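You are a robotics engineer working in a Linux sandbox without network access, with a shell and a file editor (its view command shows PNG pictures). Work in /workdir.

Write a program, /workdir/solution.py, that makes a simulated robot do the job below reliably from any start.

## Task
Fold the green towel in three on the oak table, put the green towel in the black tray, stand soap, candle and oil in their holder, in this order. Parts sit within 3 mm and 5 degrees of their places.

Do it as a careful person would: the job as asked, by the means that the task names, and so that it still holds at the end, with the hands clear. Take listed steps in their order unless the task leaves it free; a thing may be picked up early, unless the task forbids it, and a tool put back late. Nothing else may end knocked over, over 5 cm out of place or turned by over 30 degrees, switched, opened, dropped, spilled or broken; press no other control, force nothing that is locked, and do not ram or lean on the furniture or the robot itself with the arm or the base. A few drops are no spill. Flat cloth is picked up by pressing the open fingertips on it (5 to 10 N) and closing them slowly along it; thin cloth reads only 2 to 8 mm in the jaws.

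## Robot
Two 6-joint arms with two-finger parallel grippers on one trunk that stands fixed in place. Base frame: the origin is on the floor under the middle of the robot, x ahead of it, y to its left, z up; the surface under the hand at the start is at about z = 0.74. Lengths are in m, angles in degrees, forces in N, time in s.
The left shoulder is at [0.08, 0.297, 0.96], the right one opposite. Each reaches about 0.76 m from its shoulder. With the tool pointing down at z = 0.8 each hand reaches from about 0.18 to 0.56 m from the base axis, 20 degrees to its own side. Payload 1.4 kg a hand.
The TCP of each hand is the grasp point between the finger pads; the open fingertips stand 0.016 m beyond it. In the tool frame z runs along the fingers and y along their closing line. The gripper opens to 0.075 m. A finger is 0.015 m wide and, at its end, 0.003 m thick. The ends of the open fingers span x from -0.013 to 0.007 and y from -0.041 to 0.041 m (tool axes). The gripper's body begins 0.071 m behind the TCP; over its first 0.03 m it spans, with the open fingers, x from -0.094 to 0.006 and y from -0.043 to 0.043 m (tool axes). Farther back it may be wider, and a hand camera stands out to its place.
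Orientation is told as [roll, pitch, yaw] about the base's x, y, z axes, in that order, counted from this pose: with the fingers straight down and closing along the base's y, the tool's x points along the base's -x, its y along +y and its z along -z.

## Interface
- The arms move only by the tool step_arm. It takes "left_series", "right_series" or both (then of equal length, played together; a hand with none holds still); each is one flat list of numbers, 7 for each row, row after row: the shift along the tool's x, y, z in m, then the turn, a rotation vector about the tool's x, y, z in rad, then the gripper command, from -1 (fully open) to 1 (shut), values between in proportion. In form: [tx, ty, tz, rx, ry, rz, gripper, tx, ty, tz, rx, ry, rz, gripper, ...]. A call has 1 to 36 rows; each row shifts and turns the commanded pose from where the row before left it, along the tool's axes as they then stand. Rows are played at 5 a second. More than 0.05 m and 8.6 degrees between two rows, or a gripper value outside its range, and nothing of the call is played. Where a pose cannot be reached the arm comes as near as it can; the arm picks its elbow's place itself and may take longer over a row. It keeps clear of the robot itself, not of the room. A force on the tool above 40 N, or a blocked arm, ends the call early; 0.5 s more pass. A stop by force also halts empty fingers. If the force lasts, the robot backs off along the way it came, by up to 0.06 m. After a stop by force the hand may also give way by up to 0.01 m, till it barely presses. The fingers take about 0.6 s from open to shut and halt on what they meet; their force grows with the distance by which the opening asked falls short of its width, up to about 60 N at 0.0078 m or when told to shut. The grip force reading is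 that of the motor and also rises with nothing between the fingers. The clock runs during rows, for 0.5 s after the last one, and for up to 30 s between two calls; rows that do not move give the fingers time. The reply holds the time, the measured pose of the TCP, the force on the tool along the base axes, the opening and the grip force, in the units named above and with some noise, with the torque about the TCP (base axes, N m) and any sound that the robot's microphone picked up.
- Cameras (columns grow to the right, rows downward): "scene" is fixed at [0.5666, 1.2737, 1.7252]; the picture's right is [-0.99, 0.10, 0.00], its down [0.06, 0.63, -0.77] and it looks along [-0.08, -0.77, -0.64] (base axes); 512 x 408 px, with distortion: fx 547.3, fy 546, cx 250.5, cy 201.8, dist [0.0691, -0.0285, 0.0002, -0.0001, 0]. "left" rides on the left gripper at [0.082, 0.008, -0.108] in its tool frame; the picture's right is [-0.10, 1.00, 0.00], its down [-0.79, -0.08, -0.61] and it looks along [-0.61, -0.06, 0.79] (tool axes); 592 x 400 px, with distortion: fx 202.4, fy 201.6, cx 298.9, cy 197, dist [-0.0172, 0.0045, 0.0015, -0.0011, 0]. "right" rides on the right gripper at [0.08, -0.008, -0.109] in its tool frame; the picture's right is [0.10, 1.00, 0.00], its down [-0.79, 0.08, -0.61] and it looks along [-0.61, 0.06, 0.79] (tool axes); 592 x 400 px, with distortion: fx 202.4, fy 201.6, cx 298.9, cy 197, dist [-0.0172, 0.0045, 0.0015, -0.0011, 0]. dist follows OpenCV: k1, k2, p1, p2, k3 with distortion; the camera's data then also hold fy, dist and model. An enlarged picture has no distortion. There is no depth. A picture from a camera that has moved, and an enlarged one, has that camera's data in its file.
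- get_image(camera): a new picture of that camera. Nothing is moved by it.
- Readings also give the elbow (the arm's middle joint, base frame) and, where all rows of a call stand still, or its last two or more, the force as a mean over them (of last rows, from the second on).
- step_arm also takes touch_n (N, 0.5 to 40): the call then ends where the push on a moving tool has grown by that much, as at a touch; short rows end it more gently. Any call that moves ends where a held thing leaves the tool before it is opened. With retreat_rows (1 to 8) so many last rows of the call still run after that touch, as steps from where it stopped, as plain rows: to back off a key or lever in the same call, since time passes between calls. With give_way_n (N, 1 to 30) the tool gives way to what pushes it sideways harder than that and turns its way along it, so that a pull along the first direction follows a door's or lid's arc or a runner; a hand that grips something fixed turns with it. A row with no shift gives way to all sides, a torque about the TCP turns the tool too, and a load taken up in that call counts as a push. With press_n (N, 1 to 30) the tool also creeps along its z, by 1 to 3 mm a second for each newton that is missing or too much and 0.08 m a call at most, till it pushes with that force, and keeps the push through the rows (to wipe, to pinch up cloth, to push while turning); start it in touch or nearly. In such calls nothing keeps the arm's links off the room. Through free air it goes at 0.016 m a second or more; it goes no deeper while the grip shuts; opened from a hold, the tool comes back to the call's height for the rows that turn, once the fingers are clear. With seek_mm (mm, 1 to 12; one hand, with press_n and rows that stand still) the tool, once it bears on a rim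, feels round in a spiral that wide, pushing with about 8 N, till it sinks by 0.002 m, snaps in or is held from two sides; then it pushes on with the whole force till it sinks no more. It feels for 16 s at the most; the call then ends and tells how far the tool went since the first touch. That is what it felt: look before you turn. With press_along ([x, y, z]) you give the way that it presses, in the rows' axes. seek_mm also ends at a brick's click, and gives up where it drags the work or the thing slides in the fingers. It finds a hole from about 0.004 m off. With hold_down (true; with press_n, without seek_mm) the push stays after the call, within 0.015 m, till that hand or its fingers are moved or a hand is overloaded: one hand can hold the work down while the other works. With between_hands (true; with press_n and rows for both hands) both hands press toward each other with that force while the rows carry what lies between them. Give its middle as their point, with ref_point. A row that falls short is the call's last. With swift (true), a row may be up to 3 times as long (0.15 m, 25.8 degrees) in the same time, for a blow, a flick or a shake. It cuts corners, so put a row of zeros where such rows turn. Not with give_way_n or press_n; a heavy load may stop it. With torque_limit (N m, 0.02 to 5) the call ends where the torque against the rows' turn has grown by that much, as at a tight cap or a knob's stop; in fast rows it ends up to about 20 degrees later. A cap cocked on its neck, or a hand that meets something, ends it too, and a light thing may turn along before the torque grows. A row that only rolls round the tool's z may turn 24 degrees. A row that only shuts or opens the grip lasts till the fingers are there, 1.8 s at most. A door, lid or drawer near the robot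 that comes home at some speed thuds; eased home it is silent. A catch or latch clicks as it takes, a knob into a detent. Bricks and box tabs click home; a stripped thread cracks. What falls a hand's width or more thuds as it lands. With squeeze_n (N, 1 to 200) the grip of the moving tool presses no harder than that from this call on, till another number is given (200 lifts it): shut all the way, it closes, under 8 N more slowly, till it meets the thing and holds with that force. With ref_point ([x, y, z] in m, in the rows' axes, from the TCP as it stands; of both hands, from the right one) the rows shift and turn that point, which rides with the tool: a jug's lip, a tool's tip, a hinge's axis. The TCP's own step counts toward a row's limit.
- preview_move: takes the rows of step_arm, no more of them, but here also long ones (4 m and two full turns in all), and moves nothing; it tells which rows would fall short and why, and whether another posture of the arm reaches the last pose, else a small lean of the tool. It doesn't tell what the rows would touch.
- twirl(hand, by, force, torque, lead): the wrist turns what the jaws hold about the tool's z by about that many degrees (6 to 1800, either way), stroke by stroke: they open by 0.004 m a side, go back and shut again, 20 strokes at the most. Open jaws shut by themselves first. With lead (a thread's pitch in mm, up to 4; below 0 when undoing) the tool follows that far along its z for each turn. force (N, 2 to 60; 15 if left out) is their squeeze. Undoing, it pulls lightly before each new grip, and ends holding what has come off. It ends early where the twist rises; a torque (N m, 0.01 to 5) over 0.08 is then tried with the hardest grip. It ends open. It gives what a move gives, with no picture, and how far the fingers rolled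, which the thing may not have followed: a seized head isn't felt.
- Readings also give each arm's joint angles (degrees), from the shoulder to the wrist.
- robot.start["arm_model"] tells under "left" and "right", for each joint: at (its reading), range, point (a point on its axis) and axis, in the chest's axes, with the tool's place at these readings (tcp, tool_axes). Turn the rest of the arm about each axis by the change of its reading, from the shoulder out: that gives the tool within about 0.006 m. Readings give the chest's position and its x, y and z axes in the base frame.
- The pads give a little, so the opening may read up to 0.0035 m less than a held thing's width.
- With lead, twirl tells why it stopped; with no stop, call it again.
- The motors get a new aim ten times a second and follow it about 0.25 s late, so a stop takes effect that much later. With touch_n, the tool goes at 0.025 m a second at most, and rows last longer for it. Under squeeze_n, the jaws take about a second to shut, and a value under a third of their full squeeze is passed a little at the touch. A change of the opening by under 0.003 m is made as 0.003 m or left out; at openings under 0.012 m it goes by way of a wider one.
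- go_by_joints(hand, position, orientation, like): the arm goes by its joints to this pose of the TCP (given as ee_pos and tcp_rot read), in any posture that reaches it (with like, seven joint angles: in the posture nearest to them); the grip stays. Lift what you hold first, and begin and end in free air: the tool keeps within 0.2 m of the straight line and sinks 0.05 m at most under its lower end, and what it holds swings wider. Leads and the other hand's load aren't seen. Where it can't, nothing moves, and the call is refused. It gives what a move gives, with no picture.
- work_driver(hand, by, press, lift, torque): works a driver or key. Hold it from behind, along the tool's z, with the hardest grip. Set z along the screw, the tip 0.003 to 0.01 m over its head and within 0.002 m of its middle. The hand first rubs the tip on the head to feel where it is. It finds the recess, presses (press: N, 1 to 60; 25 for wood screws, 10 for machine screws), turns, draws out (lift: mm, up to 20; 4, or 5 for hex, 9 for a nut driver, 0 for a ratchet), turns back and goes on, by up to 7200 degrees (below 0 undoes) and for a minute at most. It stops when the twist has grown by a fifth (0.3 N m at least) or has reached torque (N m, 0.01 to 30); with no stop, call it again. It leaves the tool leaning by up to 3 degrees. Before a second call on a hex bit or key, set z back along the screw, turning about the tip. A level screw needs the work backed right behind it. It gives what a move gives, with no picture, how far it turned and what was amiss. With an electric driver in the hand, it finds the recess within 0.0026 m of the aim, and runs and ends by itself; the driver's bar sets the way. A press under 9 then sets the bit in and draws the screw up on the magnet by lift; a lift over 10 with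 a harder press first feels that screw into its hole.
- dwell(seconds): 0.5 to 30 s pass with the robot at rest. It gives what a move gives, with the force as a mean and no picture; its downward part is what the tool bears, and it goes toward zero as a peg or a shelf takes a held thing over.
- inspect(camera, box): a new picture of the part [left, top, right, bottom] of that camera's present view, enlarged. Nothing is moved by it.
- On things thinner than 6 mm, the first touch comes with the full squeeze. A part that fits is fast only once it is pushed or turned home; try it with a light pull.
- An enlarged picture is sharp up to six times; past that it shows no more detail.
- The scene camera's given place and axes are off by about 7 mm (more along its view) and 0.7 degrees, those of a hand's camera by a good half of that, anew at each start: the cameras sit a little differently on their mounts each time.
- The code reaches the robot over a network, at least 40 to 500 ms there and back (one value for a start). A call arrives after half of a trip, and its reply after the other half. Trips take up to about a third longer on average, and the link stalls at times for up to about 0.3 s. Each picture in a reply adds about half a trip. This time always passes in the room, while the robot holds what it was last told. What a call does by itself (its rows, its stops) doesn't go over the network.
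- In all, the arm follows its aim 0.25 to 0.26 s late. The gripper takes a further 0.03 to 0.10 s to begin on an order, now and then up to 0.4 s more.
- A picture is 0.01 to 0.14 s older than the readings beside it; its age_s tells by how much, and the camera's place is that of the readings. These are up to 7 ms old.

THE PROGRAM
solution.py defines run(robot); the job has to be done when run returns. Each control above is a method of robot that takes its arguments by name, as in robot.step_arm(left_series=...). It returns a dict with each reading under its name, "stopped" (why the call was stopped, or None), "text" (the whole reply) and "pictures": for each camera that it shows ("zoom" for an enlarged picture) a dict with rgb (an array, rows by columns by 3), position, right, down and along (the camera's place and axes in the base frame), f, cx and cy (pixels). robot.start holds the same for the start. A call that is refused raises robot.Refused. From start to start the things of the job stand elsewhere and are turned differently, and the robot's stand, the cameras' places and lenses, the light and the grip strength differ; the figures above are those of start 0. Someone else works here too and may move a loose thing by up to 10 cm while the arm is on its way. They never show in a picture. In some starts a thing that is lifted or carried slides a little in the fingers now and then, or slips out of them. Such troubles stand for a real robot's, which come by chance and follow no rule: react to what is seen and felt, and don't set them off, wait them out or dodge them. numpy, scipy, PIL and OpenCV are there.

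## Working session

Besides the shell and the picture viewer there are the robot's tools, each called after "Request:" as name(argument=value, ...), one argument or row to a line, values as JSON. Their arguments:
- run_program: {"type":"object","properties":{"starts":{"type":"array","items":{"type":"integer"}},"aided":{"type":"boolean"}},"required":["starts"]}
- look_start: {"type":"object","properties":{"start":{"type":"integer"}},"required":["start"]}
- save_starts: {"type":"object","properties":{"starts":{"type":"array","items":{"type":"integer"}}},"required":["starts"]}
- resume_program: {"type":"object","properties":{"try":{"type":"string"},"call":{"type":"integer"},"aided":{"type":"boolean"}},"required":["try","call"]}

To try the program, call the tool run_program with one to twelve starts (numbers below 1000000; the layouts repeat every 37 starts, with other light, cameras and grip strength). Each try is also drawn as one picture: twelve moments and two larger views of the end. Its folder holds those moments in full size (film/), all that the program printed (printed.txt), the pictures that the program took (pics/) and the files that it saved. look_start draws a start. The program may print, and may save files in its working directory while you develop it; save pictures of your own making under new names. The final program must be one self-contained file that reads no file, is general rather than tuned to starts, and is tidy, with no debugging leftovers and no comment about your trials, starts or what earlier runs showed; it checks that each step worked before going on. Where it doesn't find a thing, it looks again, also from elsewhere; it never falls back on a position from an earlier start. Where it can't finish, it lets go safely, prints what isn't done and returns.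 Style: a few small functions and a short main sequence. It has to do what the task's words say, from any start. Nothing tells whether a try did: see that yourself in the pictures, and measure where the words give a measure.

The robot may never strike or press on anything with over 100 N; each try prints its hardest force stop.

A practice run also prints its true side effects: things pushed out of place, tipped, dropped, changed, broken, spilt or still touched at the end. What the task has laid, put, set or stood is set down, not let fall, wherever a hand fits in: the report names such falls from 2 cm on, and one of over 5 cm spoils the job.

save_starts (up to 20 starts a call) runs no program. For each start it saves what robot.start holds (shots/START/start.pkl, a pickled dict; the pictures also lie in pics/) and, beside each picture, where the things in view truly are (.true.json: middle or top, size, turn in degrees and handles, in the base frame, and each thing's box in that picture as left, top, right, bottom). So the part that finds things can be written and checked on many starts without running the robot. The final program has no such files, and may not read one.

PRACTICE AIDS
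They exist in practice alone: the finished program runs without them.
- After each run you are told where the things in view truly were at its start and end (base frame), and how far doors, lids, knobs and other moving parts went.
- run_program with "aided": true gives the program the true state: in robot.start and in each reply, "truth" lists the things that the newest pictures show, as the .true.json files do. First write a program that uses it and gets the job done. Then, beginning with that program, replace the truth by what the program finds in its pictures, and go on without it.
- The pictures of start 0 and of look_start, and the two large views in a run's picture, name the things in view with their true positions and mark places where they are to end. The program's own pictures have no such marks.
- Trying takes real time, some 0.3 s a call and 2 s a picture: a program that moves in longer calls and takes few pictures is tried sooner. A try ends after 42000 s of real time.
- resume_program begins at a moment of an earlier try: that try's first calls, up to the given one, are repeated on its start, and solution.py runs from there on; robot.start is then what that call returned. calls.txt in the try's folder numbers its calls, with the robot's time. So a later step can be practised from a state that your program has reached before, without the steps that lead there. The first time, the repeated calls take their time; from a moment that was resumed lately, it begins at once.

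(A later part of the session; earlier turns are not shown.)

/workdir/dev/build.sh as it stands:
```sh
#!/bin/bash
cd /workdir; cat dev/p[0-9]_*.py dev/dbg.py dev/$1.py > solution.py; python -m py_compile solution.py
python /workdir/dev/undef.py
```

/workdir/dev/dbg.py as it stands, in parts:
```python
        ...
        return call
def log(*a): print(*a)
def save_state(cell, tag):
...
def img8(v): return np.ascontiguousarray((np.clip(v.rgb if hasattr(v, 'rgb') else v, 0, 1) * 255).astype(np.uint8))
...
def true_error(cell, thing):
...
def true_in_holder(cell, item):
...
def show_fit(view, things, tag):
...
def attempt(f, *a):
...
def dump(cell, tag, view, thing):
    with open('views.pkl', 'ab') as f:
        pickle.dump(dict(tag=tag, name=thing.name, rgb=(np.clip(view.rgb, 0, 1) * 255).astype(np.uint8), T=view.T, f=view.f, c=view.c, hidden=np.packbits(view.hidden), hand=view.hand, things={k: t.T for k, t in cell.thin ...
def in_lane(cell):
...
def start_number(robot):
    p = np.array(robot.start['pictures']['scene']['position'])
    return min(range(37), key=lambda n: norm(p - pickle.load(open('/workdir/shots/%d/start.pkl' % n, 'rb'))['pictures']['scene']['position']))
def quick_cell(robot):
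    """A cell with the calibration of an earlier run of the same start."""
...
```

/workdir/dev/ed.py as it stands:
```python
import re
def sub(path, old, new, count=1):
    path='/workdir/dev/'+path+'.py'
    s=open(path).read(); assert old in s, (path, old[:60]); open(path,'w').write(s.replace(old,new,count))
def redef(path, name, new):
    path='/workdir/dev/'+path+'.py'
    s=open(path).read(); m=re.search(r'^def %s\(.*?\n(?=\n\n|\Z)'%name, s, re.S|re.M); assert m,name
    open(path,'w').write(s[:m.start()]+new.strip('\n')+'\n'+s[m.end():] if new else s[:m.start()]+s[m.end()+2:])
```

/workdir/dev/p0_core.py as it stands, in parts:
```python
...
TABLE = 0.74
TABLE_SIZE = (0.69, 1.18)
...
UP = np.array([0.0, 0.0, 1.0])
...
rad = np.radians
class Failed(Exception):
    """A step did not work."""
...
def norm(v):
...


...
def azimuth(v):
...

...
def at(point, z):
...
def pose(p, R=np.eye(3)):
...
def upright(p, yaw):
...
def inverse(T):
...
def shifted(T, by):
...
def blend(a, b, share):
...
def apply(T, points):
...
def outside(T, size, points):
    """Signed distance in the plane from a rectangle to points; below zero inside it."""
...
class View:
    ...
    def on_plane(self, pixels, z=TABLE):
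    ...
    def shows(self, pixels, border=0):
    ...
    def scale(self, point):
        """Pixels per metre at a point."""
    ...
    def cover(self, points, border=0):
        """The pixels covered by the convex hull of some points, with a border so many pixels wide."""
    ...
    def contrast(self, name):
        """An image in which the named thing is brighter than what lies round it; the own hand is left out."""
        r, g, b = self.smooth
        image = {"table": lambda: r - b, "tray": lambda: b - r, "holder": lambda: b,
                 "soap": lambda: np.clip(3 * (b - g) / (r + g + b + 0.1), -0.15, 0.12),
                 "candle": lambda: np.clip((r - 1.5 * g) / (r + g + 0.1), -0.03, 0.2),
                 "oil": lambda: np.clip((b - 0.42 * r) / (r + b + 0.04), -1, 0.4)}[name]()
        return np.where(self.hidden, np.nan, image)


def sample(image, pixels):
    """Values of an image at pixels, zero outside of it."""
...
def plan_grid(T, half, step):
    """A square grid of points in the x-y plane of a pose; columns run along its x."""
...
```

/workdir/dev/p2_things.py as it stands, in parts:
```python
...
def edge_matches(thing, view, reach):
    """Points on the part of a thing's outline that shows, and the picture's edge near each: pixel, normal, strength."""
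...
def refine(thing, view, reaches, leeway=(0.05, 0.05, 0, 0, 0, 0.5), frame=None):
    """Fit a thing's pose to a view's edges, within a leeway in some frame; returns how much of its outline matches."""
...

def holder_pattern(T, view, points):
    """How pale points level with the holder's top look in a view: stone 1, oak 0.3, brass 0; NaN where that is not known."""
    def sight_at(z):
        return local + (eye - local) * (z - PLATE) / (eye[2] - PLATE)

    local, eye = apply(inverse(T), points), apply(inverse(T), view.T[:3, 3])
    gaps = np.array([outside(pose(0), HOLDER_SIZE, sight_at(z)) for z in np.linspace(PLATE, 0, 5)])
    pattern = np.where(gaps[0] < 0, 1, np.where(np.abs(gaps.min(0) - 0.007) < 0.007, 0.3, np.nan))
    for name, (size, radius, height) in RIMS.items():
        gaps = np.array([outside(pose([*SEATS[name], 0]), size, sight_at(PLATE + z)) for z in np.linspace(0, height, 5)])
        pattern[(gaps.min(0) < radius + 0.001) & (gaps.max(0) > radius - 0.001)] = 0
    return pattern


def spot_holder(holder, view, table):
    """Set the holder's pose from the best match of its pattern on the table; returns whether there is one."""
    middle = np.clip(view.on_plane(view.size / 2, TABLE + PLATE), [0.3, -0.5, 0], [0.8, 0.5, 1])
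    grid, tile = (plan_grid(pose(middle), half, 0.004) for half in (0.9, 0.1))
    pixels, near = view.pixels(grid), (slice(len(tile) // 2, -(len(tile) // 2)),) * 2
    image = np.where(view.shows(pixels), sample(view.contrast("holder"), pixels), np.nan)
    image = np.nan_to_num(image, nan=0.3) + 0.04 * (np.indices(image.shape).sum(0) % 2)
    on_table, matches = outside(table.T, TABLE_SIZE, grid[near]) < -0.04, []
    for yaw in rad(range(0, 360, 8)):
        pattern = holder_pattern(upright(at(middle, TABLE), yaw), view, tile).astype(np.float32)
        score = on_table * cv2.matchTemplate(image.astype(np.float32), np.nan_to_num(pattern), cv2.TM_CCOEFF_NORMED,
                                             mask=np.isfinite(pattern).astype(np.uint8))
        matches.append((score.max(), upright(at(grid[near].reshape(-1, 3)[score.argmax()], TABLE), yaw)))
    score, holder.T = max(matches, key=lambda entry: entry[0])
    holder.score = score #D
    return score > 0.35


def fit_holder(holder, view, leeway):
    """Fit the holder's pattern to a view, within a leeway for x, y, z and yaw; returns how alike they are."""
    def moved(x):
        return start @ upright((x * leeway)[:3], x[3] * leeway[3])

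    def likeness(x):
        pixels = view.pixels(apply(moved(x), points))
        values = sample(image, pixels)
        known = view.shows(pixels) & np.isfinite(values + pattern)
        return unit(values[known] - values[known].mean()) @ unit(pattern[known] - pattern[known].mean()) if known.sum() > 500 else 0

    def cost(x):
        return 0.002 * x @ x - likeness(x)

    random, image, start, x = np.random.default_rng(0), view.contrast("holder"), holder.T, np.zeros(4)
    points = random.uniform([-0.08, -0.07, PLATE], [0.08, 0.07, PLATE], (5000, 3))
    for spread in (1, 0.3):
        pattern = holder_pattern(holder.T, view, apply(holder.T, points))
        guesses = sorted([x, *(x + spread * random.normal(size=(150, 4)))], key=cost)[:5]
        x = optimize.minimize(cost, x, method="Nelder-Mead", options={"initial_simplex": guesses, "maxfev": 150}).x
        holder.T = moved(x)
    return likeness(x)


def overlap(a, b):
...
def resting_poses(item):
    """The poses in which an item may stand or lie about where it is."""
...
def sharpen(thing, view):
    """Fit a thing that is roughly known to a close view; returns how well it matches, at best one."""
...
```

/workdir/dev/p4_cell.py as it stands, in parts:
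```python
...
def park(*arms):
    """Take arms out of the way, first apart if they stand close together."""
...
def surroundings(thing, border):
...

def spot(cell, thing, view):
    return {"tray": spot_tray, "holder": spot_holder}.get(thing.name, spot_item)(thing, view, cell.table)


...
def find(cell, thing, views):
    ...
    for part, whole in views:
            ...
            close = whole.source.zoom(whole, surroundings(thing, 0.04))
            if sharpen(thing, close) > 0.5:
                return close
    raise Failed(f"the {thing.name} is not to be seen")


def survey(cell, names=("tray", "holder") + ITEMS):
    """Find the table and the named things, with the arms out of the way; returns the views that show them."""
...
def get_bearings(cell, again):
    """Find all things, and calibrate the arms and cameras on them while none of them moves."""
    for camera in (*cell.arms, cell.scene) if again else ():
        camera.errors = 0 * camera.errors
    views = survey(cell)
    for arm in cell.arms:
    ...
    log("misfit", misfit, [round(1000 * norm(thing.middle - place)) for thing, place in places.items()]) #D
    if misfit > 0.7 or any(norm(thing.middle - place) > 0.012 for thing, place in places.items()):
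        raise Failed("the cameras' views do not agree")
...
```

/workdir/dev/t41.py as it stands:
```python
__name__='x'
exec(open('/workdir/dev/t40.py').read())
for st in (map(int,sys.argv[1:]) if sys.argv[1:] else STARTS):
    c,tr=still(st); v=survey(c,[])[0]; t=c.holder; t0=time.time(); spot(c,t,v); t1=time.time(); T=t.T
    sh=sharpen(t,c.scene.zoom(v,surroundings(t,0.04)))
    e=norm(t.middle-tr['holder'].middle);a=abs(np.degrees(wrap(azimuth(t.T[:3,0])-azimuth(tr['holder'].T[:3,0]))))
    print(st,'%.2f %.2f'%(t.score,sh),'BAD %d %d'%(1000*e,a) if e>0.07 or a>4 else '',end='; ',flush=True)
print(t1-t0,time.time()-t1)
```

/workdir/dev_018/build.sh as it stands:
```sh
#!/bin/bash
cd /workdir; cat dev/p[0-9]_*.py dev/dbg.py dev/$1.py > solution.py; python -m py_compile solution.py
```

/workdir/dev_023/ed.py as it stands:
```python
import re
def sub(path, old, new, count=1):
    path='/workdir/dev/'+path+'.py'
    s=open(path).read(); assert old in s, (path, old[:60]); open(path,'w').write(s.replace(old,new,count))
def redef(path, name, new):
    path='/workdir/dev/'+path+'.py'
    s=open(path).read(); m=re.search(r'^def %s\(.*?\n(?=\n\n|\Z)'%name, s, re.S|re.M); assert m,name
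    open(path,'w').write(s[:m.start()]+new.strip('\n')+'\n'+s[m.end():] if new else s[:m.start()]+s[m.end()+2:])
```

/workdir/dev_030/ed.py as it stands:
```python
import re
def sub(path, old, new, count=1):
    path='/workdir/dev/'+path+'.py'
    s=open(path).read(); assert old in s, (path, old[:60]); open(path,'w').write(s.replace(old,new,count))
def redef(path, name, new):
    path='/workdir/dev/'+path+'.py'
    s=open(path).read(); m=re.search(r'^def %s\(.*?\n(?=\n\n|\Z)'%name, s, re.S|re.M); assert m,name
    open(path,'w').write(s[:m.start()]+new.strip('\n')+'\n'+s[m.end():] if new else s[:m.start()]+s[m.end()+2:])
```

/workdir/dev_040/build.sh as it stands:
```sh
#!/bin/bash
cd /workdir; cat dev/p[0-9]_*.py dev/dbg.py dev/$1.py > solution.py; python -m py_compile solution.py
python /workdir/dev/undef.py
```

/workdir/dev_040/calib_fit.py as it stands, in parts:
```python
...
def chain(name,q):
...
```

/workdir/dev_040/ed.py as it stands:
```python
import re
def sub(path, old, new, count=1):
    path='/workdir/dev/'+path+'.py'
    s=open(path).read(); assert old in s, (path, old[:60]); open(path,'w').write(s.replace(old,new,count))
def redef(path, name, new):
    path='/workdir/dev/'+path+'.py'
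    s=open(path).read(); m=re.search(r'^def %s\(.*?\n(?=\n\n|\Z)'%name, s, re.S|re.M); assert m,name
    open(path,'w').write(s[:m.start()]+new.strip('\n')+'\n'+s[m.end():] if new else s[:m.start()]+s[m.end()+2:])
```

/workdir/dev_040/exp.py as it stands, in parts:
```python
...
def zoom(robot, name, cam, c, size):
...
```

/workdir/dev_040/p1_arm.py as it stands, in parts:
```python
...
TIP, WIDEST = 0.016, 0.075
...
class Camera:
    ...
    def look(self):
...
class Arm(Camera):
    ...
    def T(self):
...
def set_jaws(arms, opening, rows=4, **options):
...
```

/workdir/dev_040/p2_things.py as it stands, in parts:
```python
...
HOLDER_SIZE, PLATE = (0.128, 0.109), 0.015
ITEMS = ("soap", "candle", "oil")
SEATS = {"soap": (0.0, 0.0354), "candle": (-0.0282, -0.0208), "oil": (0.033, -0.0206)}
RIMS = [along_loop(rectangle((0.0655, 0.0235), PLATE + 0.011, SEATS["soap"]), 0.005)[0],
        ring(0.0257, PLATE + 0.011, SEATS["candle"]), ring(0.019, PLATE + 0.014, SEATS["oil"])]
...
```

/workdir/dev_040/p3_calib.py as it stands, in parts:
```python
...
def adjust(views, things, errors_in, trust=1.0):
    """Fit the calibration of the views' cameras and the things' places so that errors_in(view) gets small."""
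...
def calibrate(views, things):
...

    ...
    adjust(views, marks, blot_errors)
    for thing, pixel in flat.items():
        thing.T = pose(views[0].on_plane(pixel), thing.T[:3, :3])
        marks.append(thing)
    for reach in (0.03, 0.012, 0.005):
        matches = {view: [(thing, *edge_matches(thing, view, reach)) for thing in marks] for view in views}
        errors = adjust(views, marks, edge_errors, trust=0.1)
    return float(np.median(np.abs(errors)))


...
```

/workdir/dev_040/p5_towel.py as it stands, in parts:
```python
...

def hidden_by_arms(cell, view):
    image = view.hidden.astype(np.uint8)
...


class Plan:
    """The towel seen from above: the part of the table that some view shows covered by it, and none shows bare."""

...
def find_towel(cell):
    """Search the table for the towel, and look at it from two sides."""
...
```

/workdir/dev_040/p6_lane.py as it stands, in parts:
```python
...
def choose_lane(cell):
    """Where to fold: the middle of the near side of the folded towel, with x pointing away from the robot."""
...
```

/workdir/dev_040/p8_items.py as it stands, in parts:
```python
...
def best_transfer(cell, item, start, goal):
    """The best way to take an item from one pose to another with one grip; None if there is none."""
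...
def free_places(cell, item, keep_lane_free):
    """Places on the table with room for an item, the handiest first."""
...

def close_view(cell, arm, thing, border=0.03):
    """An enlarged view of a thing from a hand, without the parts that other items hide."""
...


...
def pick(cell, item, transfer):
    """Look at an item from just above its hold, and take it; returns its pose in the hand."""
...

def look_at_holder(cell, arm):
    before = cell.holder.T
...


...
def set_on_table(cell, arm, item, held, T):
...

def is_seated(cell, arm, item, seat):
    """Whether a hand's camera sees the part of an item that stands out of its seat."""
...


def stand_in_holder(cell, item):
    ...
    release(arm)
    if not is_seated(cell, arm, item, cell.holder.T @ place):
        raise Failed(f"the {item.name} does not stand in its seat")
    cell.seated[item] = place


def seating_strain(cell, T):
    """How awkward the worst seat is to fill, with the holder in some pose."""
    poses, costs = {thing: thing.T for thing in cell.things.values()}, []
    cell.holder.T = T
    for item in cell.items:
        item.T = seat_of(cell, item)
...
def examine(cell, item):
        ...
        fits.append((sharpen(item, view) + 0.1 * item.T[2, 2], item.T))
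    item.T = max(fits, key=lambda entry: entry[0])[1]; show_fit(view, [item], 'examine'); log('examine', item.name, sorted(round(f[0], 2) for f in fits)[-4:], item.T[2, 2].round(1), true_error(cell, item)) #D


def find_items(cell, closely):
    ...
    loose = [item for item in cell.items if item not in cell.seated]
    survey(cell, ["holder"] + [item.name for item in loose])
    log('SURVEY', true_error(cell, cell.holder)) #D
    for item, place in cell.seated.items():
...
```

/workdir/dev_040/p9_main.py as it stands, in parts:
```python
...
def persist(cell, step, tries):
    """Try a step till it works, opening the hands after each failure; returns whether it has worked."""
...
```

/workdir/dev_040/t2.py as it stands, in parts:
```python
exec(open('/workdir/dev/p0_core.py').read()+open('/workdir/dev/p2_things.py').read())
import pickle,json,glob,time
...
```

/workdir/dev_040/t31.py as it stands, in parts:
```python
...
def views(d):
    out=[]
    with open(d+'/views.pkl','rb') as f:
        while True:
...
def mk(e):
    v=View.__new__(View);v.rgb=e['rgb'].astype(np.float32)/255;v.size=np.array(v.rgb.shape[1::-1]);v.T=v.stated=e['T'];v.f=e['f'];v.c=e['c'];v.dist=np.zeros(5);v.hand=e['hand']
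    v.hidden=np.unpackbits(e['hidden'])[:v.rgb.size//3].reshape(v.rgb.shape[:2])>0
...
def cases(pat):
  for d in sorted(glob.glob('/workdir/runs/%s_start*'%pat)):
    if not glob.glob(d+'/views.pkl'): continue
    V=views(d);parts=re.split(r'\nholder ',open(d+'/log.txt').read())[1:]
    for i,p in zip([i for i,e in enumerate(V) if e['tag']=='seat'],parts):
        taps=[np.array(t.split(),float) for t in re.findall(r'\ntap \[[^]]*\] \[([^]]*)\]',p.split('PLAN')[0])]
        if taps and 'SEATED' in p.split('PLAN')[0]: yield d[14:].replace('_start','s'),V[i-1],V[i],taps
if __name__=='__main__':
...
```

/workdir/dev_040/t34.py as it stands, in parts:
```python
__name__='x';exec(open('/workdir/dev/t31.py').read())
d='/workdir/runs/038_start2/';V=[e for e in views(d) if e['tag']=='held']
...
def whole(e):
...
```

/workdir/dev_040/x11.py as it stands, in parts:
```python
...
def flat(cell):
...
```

View /workdir/tmp/a.png

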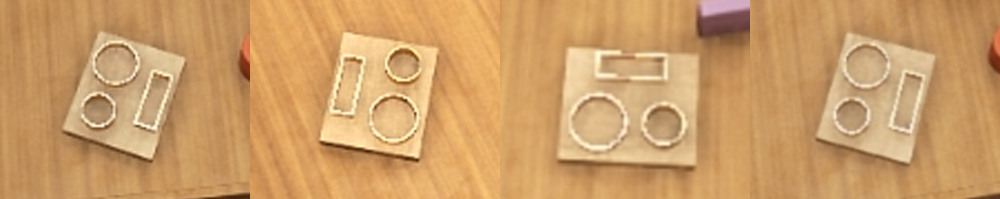

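```bash
cd /workdir/dev; python - <<'EOF'
from ed import *
redef('p2_things','holder_pattern','''
def holder_patterns(T, view, points):
    """How pale points level with the holder's top look in a view, with dull and with glinting rims; NaN: not known."""
    def sight_at(z):
        return local + (eye - local) * (z - PLATE) / (eye[2] - PLATE)

    local, eye = apply(inverse(T), points), apply(inverse(T), view.T[:3, 3])
    gaps = np.array([outside(pose(0), HOLDER_SIZE, sight_at(z)) for z in np.linspace(PLATE, 0, 5)])
    patterns = np.float32([np.where(gaps[0] < 0, 1, np.where(np.abs(gaps.min(0) - 0.007) < 0.007, 0.3, np.nan))] * 2)
    for name, (size, radius, height) in RIMS.items():
        gaps = np.array([outside(pose([*SEATS[name], 0]), size, sight_at(PLATE + z)) for z in np.linspace(0, height, 5)])
        patterns[:, (gaps.min(0) < radius + 0.001) & (gaps.max(0) > radius - 0.001)] = 0
        patterns[1, np.abs(gaps[-1] - radius) < 0.0015] = 1.7
    return patterns
''')
redef('p2_things','spot_holder','''
def spot_holder(holder, view, table):
    """Set the holder's pose from the best match of its pattern on the table; returns whether there is one."""
    middle = np.clip(view.on_plane(view.size / 2, TABLE + PLATE), [0.3, -0.5, 0], [0.8, 0.5, 1])
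    grid, tile = (plan_grid(pose(at(middle, TABLE + PLATE)), half, 0.004) for half in (0.9, 0.1))
    pixels, places = view.pixels(grid), plan_grid(pose(at(middle, TABLE)), 0.8, 0.004).reshape(-1, 3)
    image = np.where(view.shows(pixels), sample(view.contrast("stone"), pixels), np.nan)
    image = np.float32(np.nan_to_num(image, nan=0.5) + 0.04 * (np.indices(image.shape).sum(0) % 2))
    on_table, best = outside(table.T, TABLE_SIZE, places) < -0.04, 0.35
    for yaw in rad(range(0, 360, 8)):
        for pattern in holder_patterns(upright(at(middle, TABLE), yaw), view, tile):
            score = on_table * cv2.matchTemplate(image, np.nan_to_num(pattern), cv2.TM_CCOEFF_NORMED,
                                                 mask=np.uint8(np.isfinite(pattern))).ravel()
            if score.max() > best:
                best, holder.T = score.max(), upright(places[score.argmax()], yaw)
    holder.score = best #D
    return best > 0.35
''')
redef('p2_things','fit_holder','''
def fit_holder(holder, view, leeway):
    """Fit the holder's pattern to a view, within a leeway for x, y, z and yaw; returns how alike they are."""
    def moved(x):
        return start @ upright((x * leeway)[:3], x[3] * leeway[3])

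    def likeness(x):
        pixels = view.pixels(apply(moved(x), points))
        values = np.vstack([sample(image, pixels), patterns])
        known = view.shows(pixels) & np.isfinite(values).all(0)
        return np.nan_to_num(np.corrcoef(values[:, known])[0, 1:]).max() if known.sum() > 500 else 0

    def cost(x):
        return 0.002 * x @ x - likeness(x)

    random, image, start, x = np.random.default_rng(0), view.contrast("stone"), holder.T, np.zeros(4)
    points = random.uniform([-0.08, -0.07, PLATE], [0.08, 0.07, PLATE], (5000, 3))
    for spread in (1, 0.3):
        patterns = holder_patterns(holder.T, view, apply(holder.T, points))
        guesses = sorted([x, *(x + spread * random.normal(size=(150, 4)))], key=cost)[:5]
        x = optimize.minimize(cost, x, method="Nelder-Mead", options={"initial_simplex": guesses, "maxfev": 150}).x
        holder.T = moved(x)
    return likeness(x)
''')
sub('p0_core','"holder": lambda: b,','"holder": lambda: b, "stone": lambda: b / (g + 0.1),')
EOF
python t41.py 5 16 19 24 25 26 28 45 46 53 61 64 0 31
cat > t42.py <<'EOF'
__name__='x'
exec(open('/workdir/dev/t31.py').read())
def cases2(pat):
  for d in sorted(glob.glob('/workdir/runs/%s_start*'%pat)):
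    if not glob.glob(d+'/views.pkl'): continue
    V=[e for e in views(d) if e['tag']=='seat'];L=open(d+'/log.txt').read()
    for e,m in zip(V,re.finditer(r'\nholder (\S+) \[([^]]*)\]',L)):
        p=L[m.end():].split('PLAN')[0]; plan=re.findall(r'PLAN (\w+) (\w+) tilt (\d+)',L[:m.start()])
        taps=[np.array(t.split(),float) for t in re.findall(r'\ntap \[[^]]*\] \[([^]]*)\]',p)]
        s=re.search(r'SEATED.*array\(\[([^]]*)\]',p)
        if plan: yield d[14:].replace('_start','s'),plan[-1],e,np.array(m[2].split(),float),taps,np.array(s[1].split(','),float) if s else None
if sys.argv[0].endswith('t42.py'):
 for d,plan,e,dh,taps,tr in chain(cases2('038'),cases2('040')):
    v,th=mk(e);H=th['holder'];T1=H.T;dh=np.r_[dh,0][:3];H.T=T0=shifted(T1,-dh/1000);P=[*SEATS[plan[0]],PLATE]
    sh=fit_holder(H,v,(0.003,0.003,0.003,0.02)); new=1000*(apply(H.T,P)-apply(T0,P))
    need=None if tr is None else dh+taps[-1]-T1[:3,:2]@tr
    print(d,plan[0][:4],plan[2],len(taps),'%.2f'%sh,*(('old',dh,'new',new.round(1)) if need is None else ('none',(-need).round(1),'old',(dh-need).round(1),'new',(new-need).round(1))))
EOF
python t42.py
```

```text
5 0.60 0.72 ; 16 0.60 0.71 ; 19 0.63 0.76 ; 24 0.68 0.83 ; 25 0.65 0.81 ; 26 0.61 0.69 ; 28 0.60 0.74 ; 45 0.59 0.80 ; 46 0.54 0.75 ; 53 0.55 0.73 ; 61 0.66 0.85 ; 64 0.62 0.81 ; 0 0.72 0.84 ; 31 0.65 0.81 ; 2.652803659439087 0.43144941329956055
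038s1 soap 45 1 0.85 none [-1.5 -0.9  1.2] old [-0.2 -0.6  1.2] new [-0.2 -0.7  1.5]
038s1 cand 20 1 0.75 none [-0.  -0.6  0.2] old [1.2 0.  0.2] new [ 1.8 -0.4  0.2]
038s1 oil 15 1 0.74 none [ 1.9 -0.1  0.2] old [2.2 0.8 0.2] new [3.3 0.8 0.4]
038s11 soap 20 10 0.81 none [18.1 -3.4 -6.2] old [26.2 -2.9 -6.2] new [26.3 -3.  -5.6]
038s14 soap 0 2 0.79 none [ 0.6  2.  -0.5] old [ 1.5  1.1 -0.5] new [1.3 1.2 0.2]
038s14 cand 30 1 0.70 none [ 0.7  0.5 -0.4] old [-0.2  0.4 -0.4] new [-0.1  0.5 -0.5]
038s14 oil 0 1 0.71 none [-0.2  0.2 -0.3] old [ 0.6  1.  -0.3] new [ 0.3  0.5 -0.6]
038s18 soap 45 1 0.83 none [-0.1  0.3  1.2] old [-1.   0.8  1.2] new [-0.1  0.3  0.7]
038s18 cand 45 6 0.35 none [-0.1 -1.3 -5.2] old [-0.3 -1.  -5.2] new [ 0.3  2.6 -2.7]
038s18 oil 45 2 0.32 none [-0.2  0.4  0.9] old [-0.1  0.4  0.9] new [-0.9  0.2  0.7]
038s2 soap 0 1 0.81 none [ 0.6 -1.2  0.3] old [-0.   0.6  0.3] new [ 1.2  0.4 -2.4]
038s2 cand 0 0 0.22 old [9.  0.3 0. ] new [  6.4 -18.5   3.8]
038s2 cand 0 18 0.12 old [11.9  4.1  0. ] new [15.8 -7.8 -0.8]
038s2 cand 5 0 0.17 old [ 0.5 -0.6  0. ] new [-1.4  3.6 -0.6]
038s2 cand 5 0 0.31 old [0.4 0.1 0. ] new [-2.5 13.7 -5.5]
038s2 oil 15 0 0.08 old [0.3 2.1 0. ] new [ 3.1 -7.4 -1. ]
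038s2 oil 15 0 0.12 old [-0.2  0.2  0. ] new [ 2.8 -9.1 -2.5]
038s2 oil 15 0 0.10 old [-0.6 -0.4  0. ] new [ 1.6 -9.6 -1.2]
038s2 oil 15 0 0.12 old [ 0.3 -0.2  0. ] new [ 3.9 -9.6 -4.8]
038s20 soap 20 3 0.83 none [-3.  -3.3  1.4] old [-2.6  0.1  1.4] new [-2.6  0.5  0.6]
038s20 cand 35 1 0.87 none [0.4 0.6 1.2] old [ 0.4 -1.   1.2] new [ 0.6 -0.8  0.3]
038s20 oil 25 1 0.70 none [ 1.1 -1.7  0.7] old [ 1.4 -0.3  0.7] new [ 1.6 -0.8 -0.5]
038s21 soap 35 1 0.83 none [ 1.5 -1.7  3.2] old [-0.9 -1.   3.2] new [ 0.5 -1.2  2.3]
038s21 cand 45 1 0.48 none [ 2.4 -1.4  4.5] old [-1.4 -1.   4.5] new [ 2.1 -0.5  2.7]
038s21 oil 30 1 0.38 none [-2.3 -1.4  2.9] old [-1.1 -0.2  2.9] new [-0.6 -1.3  2.8]
038s22 soap 30 1 0.79 none [ 0.9 -1.   1.7] old [-1.6  1.1  1.7] new [-0.5  1.7 -0.2]
038s22 cand 10 1 0.76 none [-0.7  1.6  0.3] old [ 0.9 -0.2  0.3] new [ 2.5 -0.6 -1.4]
038s22 oil 20 2 0.72 none [2.5 0.5 1.2] old [ 2.3 -0.8  1.2] new [ 3.3 -0.2 -0.1]
038s5 soap 45 2 0.83 none [ 1.2  0.  -0.1] old [ 2.9  0.1 -0.1] new [1.8 0.5 0.8]
038s5 cand 35 2 0.79 none [ 2.   0.6 -0. ] old [0.9 1.2 0. ] new [1.3 1.3 0.4]
038s5 oil 45 6 0.69 none [-0.9  0.4 -0.1] old [ 1.7 -1.2 -0.1] new [-0.1 -0.6  0.9]
038s6 soap 0 1 0.75 none [ 0.2 -0.5  0.1] old [1.3 0.2 0.1] new [1.6 0.1 0.4]
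038s6 cand 10 1 0.59 none [ 1.  -0.8 -0.4] old [ 0.9  0.3 -0.4] new [1.  0.2 1.7]
038s6 oil 15 1 0.69 none [ 1.   0.4 -0.4] old [ 1.6 -1.  -0.4] new [ 1.2 -0.6  2.6]
038s9 cand 50 2 0.83 none [-2.   1.1  0.8] old [-0.8  1.7  0.8] new [-1.   2.   1.8]
040s17 soap 30 1 0.84 none [ 1.2 -2.2 -1.5] old [ 0.4 -0.3  0. ] new [ 1.  -0.7 -0.5]
040s17 cand 5 1 0.76 none [ 1.4 -3.2  1.7] old [ 1.  -2.3  1.6] new [ 2.  -2.4  1.2]
040s17 oil 0 1 0.64 none [ 0.9 -2.3  1.4] old [0.8 0.3 1.2] new [ 0.6 -1.3  0.9]
040s18 soap 45 2 0.82 none [-0.1 -0.1  1.2] old [-0.3 -1.   0.3] new [-0.5 -0.5  0.4]
040s18 cand 45 4 0.97 none [1.3 1.4 1.1] old [0.8 2.1 1. ] new [1.7 3.  1. ]
040s18 oil 35 5 0.74 none [ 1.6 -2.   0.7] old [ 1.8 -1.6  0.5] new [ 1.7 -1.8  0.9]
040s2 soap 0 1 0.78 none [-0.1  0.7 -0. ] old [-0.4  1.7 -1.8] new [ 0.2  2.1 -2.4]
040s2 cand 0 1 0.70 none [ 0.7 -0.1 -1.2] old [ 0.7  0.2 -3.2] new [ 0.8  0.  -2.1]
040s2 oil 0 3 0.28 none [137.3  -0.1 -13.4] old [138.5   3.7 -15.2] new [129.8   3.1 -12.7]
040s22 soap 30 1 0.78 none [ 1.5 -2.   1.5] old [ 1.   1.  -0.4] new [ 0.4  0.7 -0.3]
040s22 cand 15 1 0.80 none [ 1.9 -1.   0.3] old [ 1.7  1.  -1. ] new [ 2.5  1.  -1.3]
040s22 oil 20 1 0.73 none [ 2.  -0.1  0.7] old [ 1.4 -0.5 -1. ] new [ 1.8 -0.3 -0.5]
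040s25 soap 55 10 0.86 none [ 3.2 -0.  -3.8] old [-6.  -5.  -2.9] new [ 2.2  2.1 -2.8]
040s25 cand 45 10 0.74 none [-0.   0.9  1.8] old [ 1.1  0.5 -0.7] new [ 1.6  1.  -1.1]
040s25 oil 30 1 0.62 none [3.5 1.2 1.5] old [ 0.2 -0.2  1.3] new [ 1.7 -0.3 -1. ]
040s27 soap 25 3 0.83 none [ 0.5 -0.5  0.9] old [ 1.7  1.9 -0.5] new [ 1.8  2.  -0.7]
040s27 cand 30 8 0.61 none [ 0.4 -3.5  0.5] old [ 0.9 -3.1 -0.5] new [ 1.4 -3.  -0.6]
040s27 oil 20 9 0.67 none [ 2.  -2.  -0.7] old [ 2.5 -2.1 -1.2] new [ 2.7 -2.3 -1.3]
040s31 soap 0 1 0.80 none [ 0.5 -0.3 -0.3] old [-0.9 -0.1 -2.2] new [-0.7  0.3 -2.7]
040s31 cand 10 1 0.69 none [2.4 0.5 0.2] old [ 1.8  0.4 -1.6] new [ 2.   0.7 -1.2]
040s31 oil 0 1 0.71 none [ 2.5 -2.1  0.4] old [ 1.5 -2.3 -1.4] new [ 1.4 -2.7 -0.5]
040s32 soap 60 20 0.85 old [-10.8  -2.2  -3.7] new [-3.9  0.7 -3.2]
040s32 soap 60 20 0.84 old [-11.3  -2.6  -3.5] new [-4.1  0.4 -2.9]
040s32 soap 60 20 0.84 old [-11.2  -2.3  -3.9] new [-3.9  0.9 -3.4]
040s32 soap 60 20 0.85 old [-10.6  -1.9  -3.7] new [-3.5  1.2 -3.3]
040s32 soap 60 20 0.85 old [-10.9  -1.8  -3.5] new [-4.   1.2 -2.8]
040s33 soap 45 1 0.81 none [2.2 1.  2.4] old [0.8 0.8 1. ] new [1.6 0.1 0.4]
040s33 cand 25 1 0.78 none [0.3 2.9 3.7] old [-0.8  0.6  2.6] new [-0.2  0.9  2. ]
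040s33 oil 40 1 0.91 none [0.6 1.6 4.4] old [-0.9 -0.5  2.6] new [-1.5 -0.6  2.9]
040s34 soap 20 1 0.82 none [ 0.1 -1.4  1.1] old [ 0.4 -0.3 -0.8] new [ 1.  -0.4 -1.2]
040s34 cand 20 1 0.82 none [-1.2  0.6  0.2] old [-1.8  0.2  1.2] new [-1.2  1.   0.7]
040s34 oil 35 0 0.79 old [-2.8  0.8 -0.7] new [ 0.4 -0.2 -3.3]
040s34 oil 35 0 0.80 old [-2.7  0.7 -0.7] new [-0.4  0.1 -2.2]
040s34 oil 35 0 0.83 old [-2.8  0.5 -0.7] new [ 0.4 -0.2 -3.1]
040s34 oil 35 0 0.82 old [-2.7  0.6 -0.7] new [-0.3 -0.6 -2.4]
040s35 soap 30 1 0.77 none [ 1.2 -1.1 -2.3] old [-0.8  0.3  1.1] new [-0.9  0.5  1.3]
040s35 cand 35 1 0.82 none [ 3.3 -2.1 -2.1] old [0.5 0.5 1.6] new [0.3 0.2 1.9]
040s35 oil 30 1 0.70 none [ 1.6 -1.9 -1.3] old [-0.1  1.2  1.5] new [0.5 0.9 0.6]
040s7 soap 5 1 0.80 none [-0.6 -0.  -1.7] old [-1.4  0.9 -1.3] new [-1.4  1.3 -0.8]
040s7 cand 10 1 0.65 none [ 0.5  0.1 -0.9] old [ 0.7  0.5 -0.5] new [0.5 0.8 0.8]
040s7 oil 0 1 0.64 none [ 0.8  0.3 -0.8] old [-0.5  1.  -1.2] new [0.5 1.2 2.2]
```

```bash
cd /workdir/dev; python - <<'EOF'
from ed import *
sub('p3_calib','''    for thing, pixel in flat.items():
        thing.T = pose(views[0].on_plane(pixel), thing.T[:3, :3])
        marks.append(thing)
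    for reach in (0.03, 0.012, 0.005):
        matches = {view: [(thing, *edge_matches(thing, view, reach)) for thing in marks] for view in views}
        errors = adjust(views, marks, edge_errors, trust=0.1)
''','''    for reach, newcomer in ((0.03, things["tray"]), (0.012, None), (0.009, things["holder"]), (0.005, None)):
        if newcomer:
            newcomer.T = pose(views[0].on_plane(flat[newcomer]), newcomer.T[:3, :3])
            marks.append(newcomer)
        matches = {view: [(thing, *edge_matches(thing, view, reach)) for thing in marks] for view in views}
        errors = adjust(views, marks, edge_errors, trust=0.1)
''')
sub('p4_cell','misfit > 0.7','misfit > 1')
# move hidden_by_arms and close_view into the cell module
s=open('p5_towel.py').read(); a=s.index('def hidden_by_arms'); b=s.index('class Plan'); h=s[a:b]; open('p5_towel.py','w').write(s[:a]+s[b:])
redef('p8_items','close_view','')
sub('p4_cell','def spot(cell',h+'''def close_view(cell, camera, thing, border=0.03, whole=None):
    """An enlarged view of a thing, without the parts that the arms or other items hide."""
    view = camera.zoom(whole or camera.look(), surroundings(thing, border))
    view.hidden, eye = hidden_by_arms(cell, view) > 0, view.T[:3, 3]
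    for item in cell.items:
        if item is not thing and (thing is cell.holder or norm(item.middle - eye) < norm(thing.middle - eye)):
            view.hidden |= view.cover(item.points, 0.003 * view.scale(item.middle))
    return view


def spot(cell''')
sub('p2_things','''    for yaw in rad(range(0, 360, 8)):
        for pattern''','''    for yaw in rad(range(0, 360, 8)) if holder.T is None else azimuth(holder.T[:3, 0]) + rad(range(-48, 49, 8)):
        for pattern''')
sub('p4_cell','''    for camera in (*cell.arms, cell.scene) if again else ():
        camera.errors = 0 * camera.errors
''','''    for camera in (*cell.arms, cell.scene) if again else ():
        camera.errors, cell.holder.T = 0 * camera.errors, None
''')
sub('p4_cell','''            if sharpen(thing, close) > 0.5:
                return close
''','''            share = sharpen(thing, close)
            log('find', thing.name, whole.source.name, round(share, 2)); dump(cell, 'find', close, thing) #D
            if share > 0.5:
                return close
''')
redef('p8_items','look_at_holder','''
def holder_in_place(cell, cameras, rise=0.003):
    """Whether one of some cameras sees the holder about where it was; if so, its pose is made more exact."""
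    before = cell.holder.T
    for camera in cameras:
        view = close_view(cell, camera, cell.holder, 0.02)
        likeness = fit_holder(cell.holder, view, (0.003, 0.003, rise * (camera is not cell.scene), 0.02))
        show_fit(view, [cell.holder], 'seat'); log('holder', round(likeness, 2), (1000 * (cell.holder.T - before)[:3, 3]).round(1), camera.name, 'true', true_error(cell, cell.holder)); dump(cell, 'seat', view, cell.holder) #D
        if likeness > 0.5:
            cell.holder.T = blend(before, cell.holder.T, 1 if camera is cell.scene else 0.7)
            return True
        cell.holder.T = before
    return False


def look_at_holder(cell, arm):
    if not holder_in_place(cell, (arm, cell.scene)):
        raise Failed("the holder is not where it was")
''')
sub('p8_items','def holder_in_place(cell, cameras, rise=0.003):','def holder_in_place(cell, cameras):')
sub('p8_items','rise * (camera is not cell.scene)','0.003 * (camera is not cell.scene)')
redef('p8_items','is_seated','''
def is_seated(cell, camera, item):
    """Whether a camera sees the part of an item that stands out of its seat."""
    item.T = seat = cell.holder.T @ cell.seated[item]
    view = close_view(cell, camera, item)
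    view.hidden |= view.cover(apply(seat, np.minimum(item.shape, [1, 1, 0.014])), 0.005 * view.scale(item.middle))
    share = refine(item, view, (0.012, 0.006, 0.003), (0.004, 0.004, 0, 0, 0, 0.05))
    show_fit(view, [item], 'placed') #D
    off, item.T = norm((item.T - seat)[:3, 3]), seat
    log('SEATED', camera.name, round(share, 2), round(1000 * off, 1), true_in_holder(cell, item)); dump(cell, 'placed', view, item) #D
    return share > (0.35 if item.name == "oil" else 0.55) and off < 0.009
''')
sub('p8_items','''    if not is_seated(cell, arm, item, cell.holder.T @ place):
        raise Failed(f"the {item.name} does not stand in its seat")
    cell.seated[item] = place
''','''    cell.seated[item] = place
    seen = is_seated(cell, arm, item)
    park(arm)
    holder_in_place(cell, [cell.scene]); [is_seated(cell, cell.scene, i) for i in cell.seated] #D
    if not seen:
        del cell.seated[item]
        raise Failed(f"the {item.name} does not stand in its seat")
''')
sub('p8_items','''    survey(cell, ["holder"] + [item.name for item in loose])
''','''    survey(cell, [item.name for item in loose])
    if not holder_in_place(cell, [cell.scene]):
        survey(cell, ["holder"])
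''')
sub('p8_items',"show_fit(view, [item], 'examine');","show_fit(view, [item], 'examine'); dump(cell, 'examine', view, item);")
sub('p8_items',"    item.T = max(fits, key=lambda entry: entry[0])[1]; show_fit","    item.T = max(fits, key=lambda entry: entry[0])[1]\n    show_fit")
sub('dbg',"hand=view.hand,","hand=getattr(view, 'hand', None),")
sub('dbg',"rgb=(np.clip(view.rgb, 0, 1) * 255).astype(np.uint8),","jpg=cv2.imencode('.jpg', img8(view), [1, 97, cv2.IMWRITE_JPEG_SAMPLING_FACTOR, cv2.IMWRITE_JPEG_SAMPLING_FACTOR_444])[1],")
sub('dbg',"    return min(range(37), key=","    return min(map(int, os.listdir('/workdir/shots')), key=")
sub('dbg',"def log(*a): print(*a)","def log(*a): print(' '.join(map(str, a)).replace('np.float64', '').replace('array', ''))")
sub('t31',"v.rgb=e['rgb'].astype","v.rgb=(e['rgb'] if 'rgb' in e else cv2.imdecode(e['jpg'],1)).astype")
EOF
cat > x22.py <<'EOF'
def lay_down(cell, item):
    for place in free_places(cell, item, False):
        for k in (1, 4, 7, 10):
            start, item.T = item.T, upright(place, 0); goal = resting_poses(item)[-k]; item.T = start
            transfer = best_transfer(cell, item, item.T, goal)
            if transfer:
                log('LAY', item.name, place[:2], k); return set_on_table(cell, transfer.arm, item, pick(cell, item, transfer), goal)
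    log('NOLAY', item.name)
def experiment(robot):
    cell = quick_cell(robot)
    plan = find_towel(cell)
    cell.lane, cell.heap = choose_lane(cell), plan.grid[::6, ::6][plan.mask[::6, ::6]] + 0.04 * UP
    if start_number(robot) not in (46, 62, 69):
        attempt(lay_down, cell, cell.items[start_number(robot) % 3]); set_jaws(cell.arms, WIDEST, squeeze_n=200); park(*cell.arms); save_state(cell, 'laid')
    while len(cell.seated) < 3 and persist(cell, do_item, 4): pass
    park(*cell.arms); cell.scene.look()
    log('RESULT', [true_in_holder(cell, cell.things[n]) for n in ITEMS])
EOF
cd ..; dev/build.sh x22
```

```text
(no output)
```

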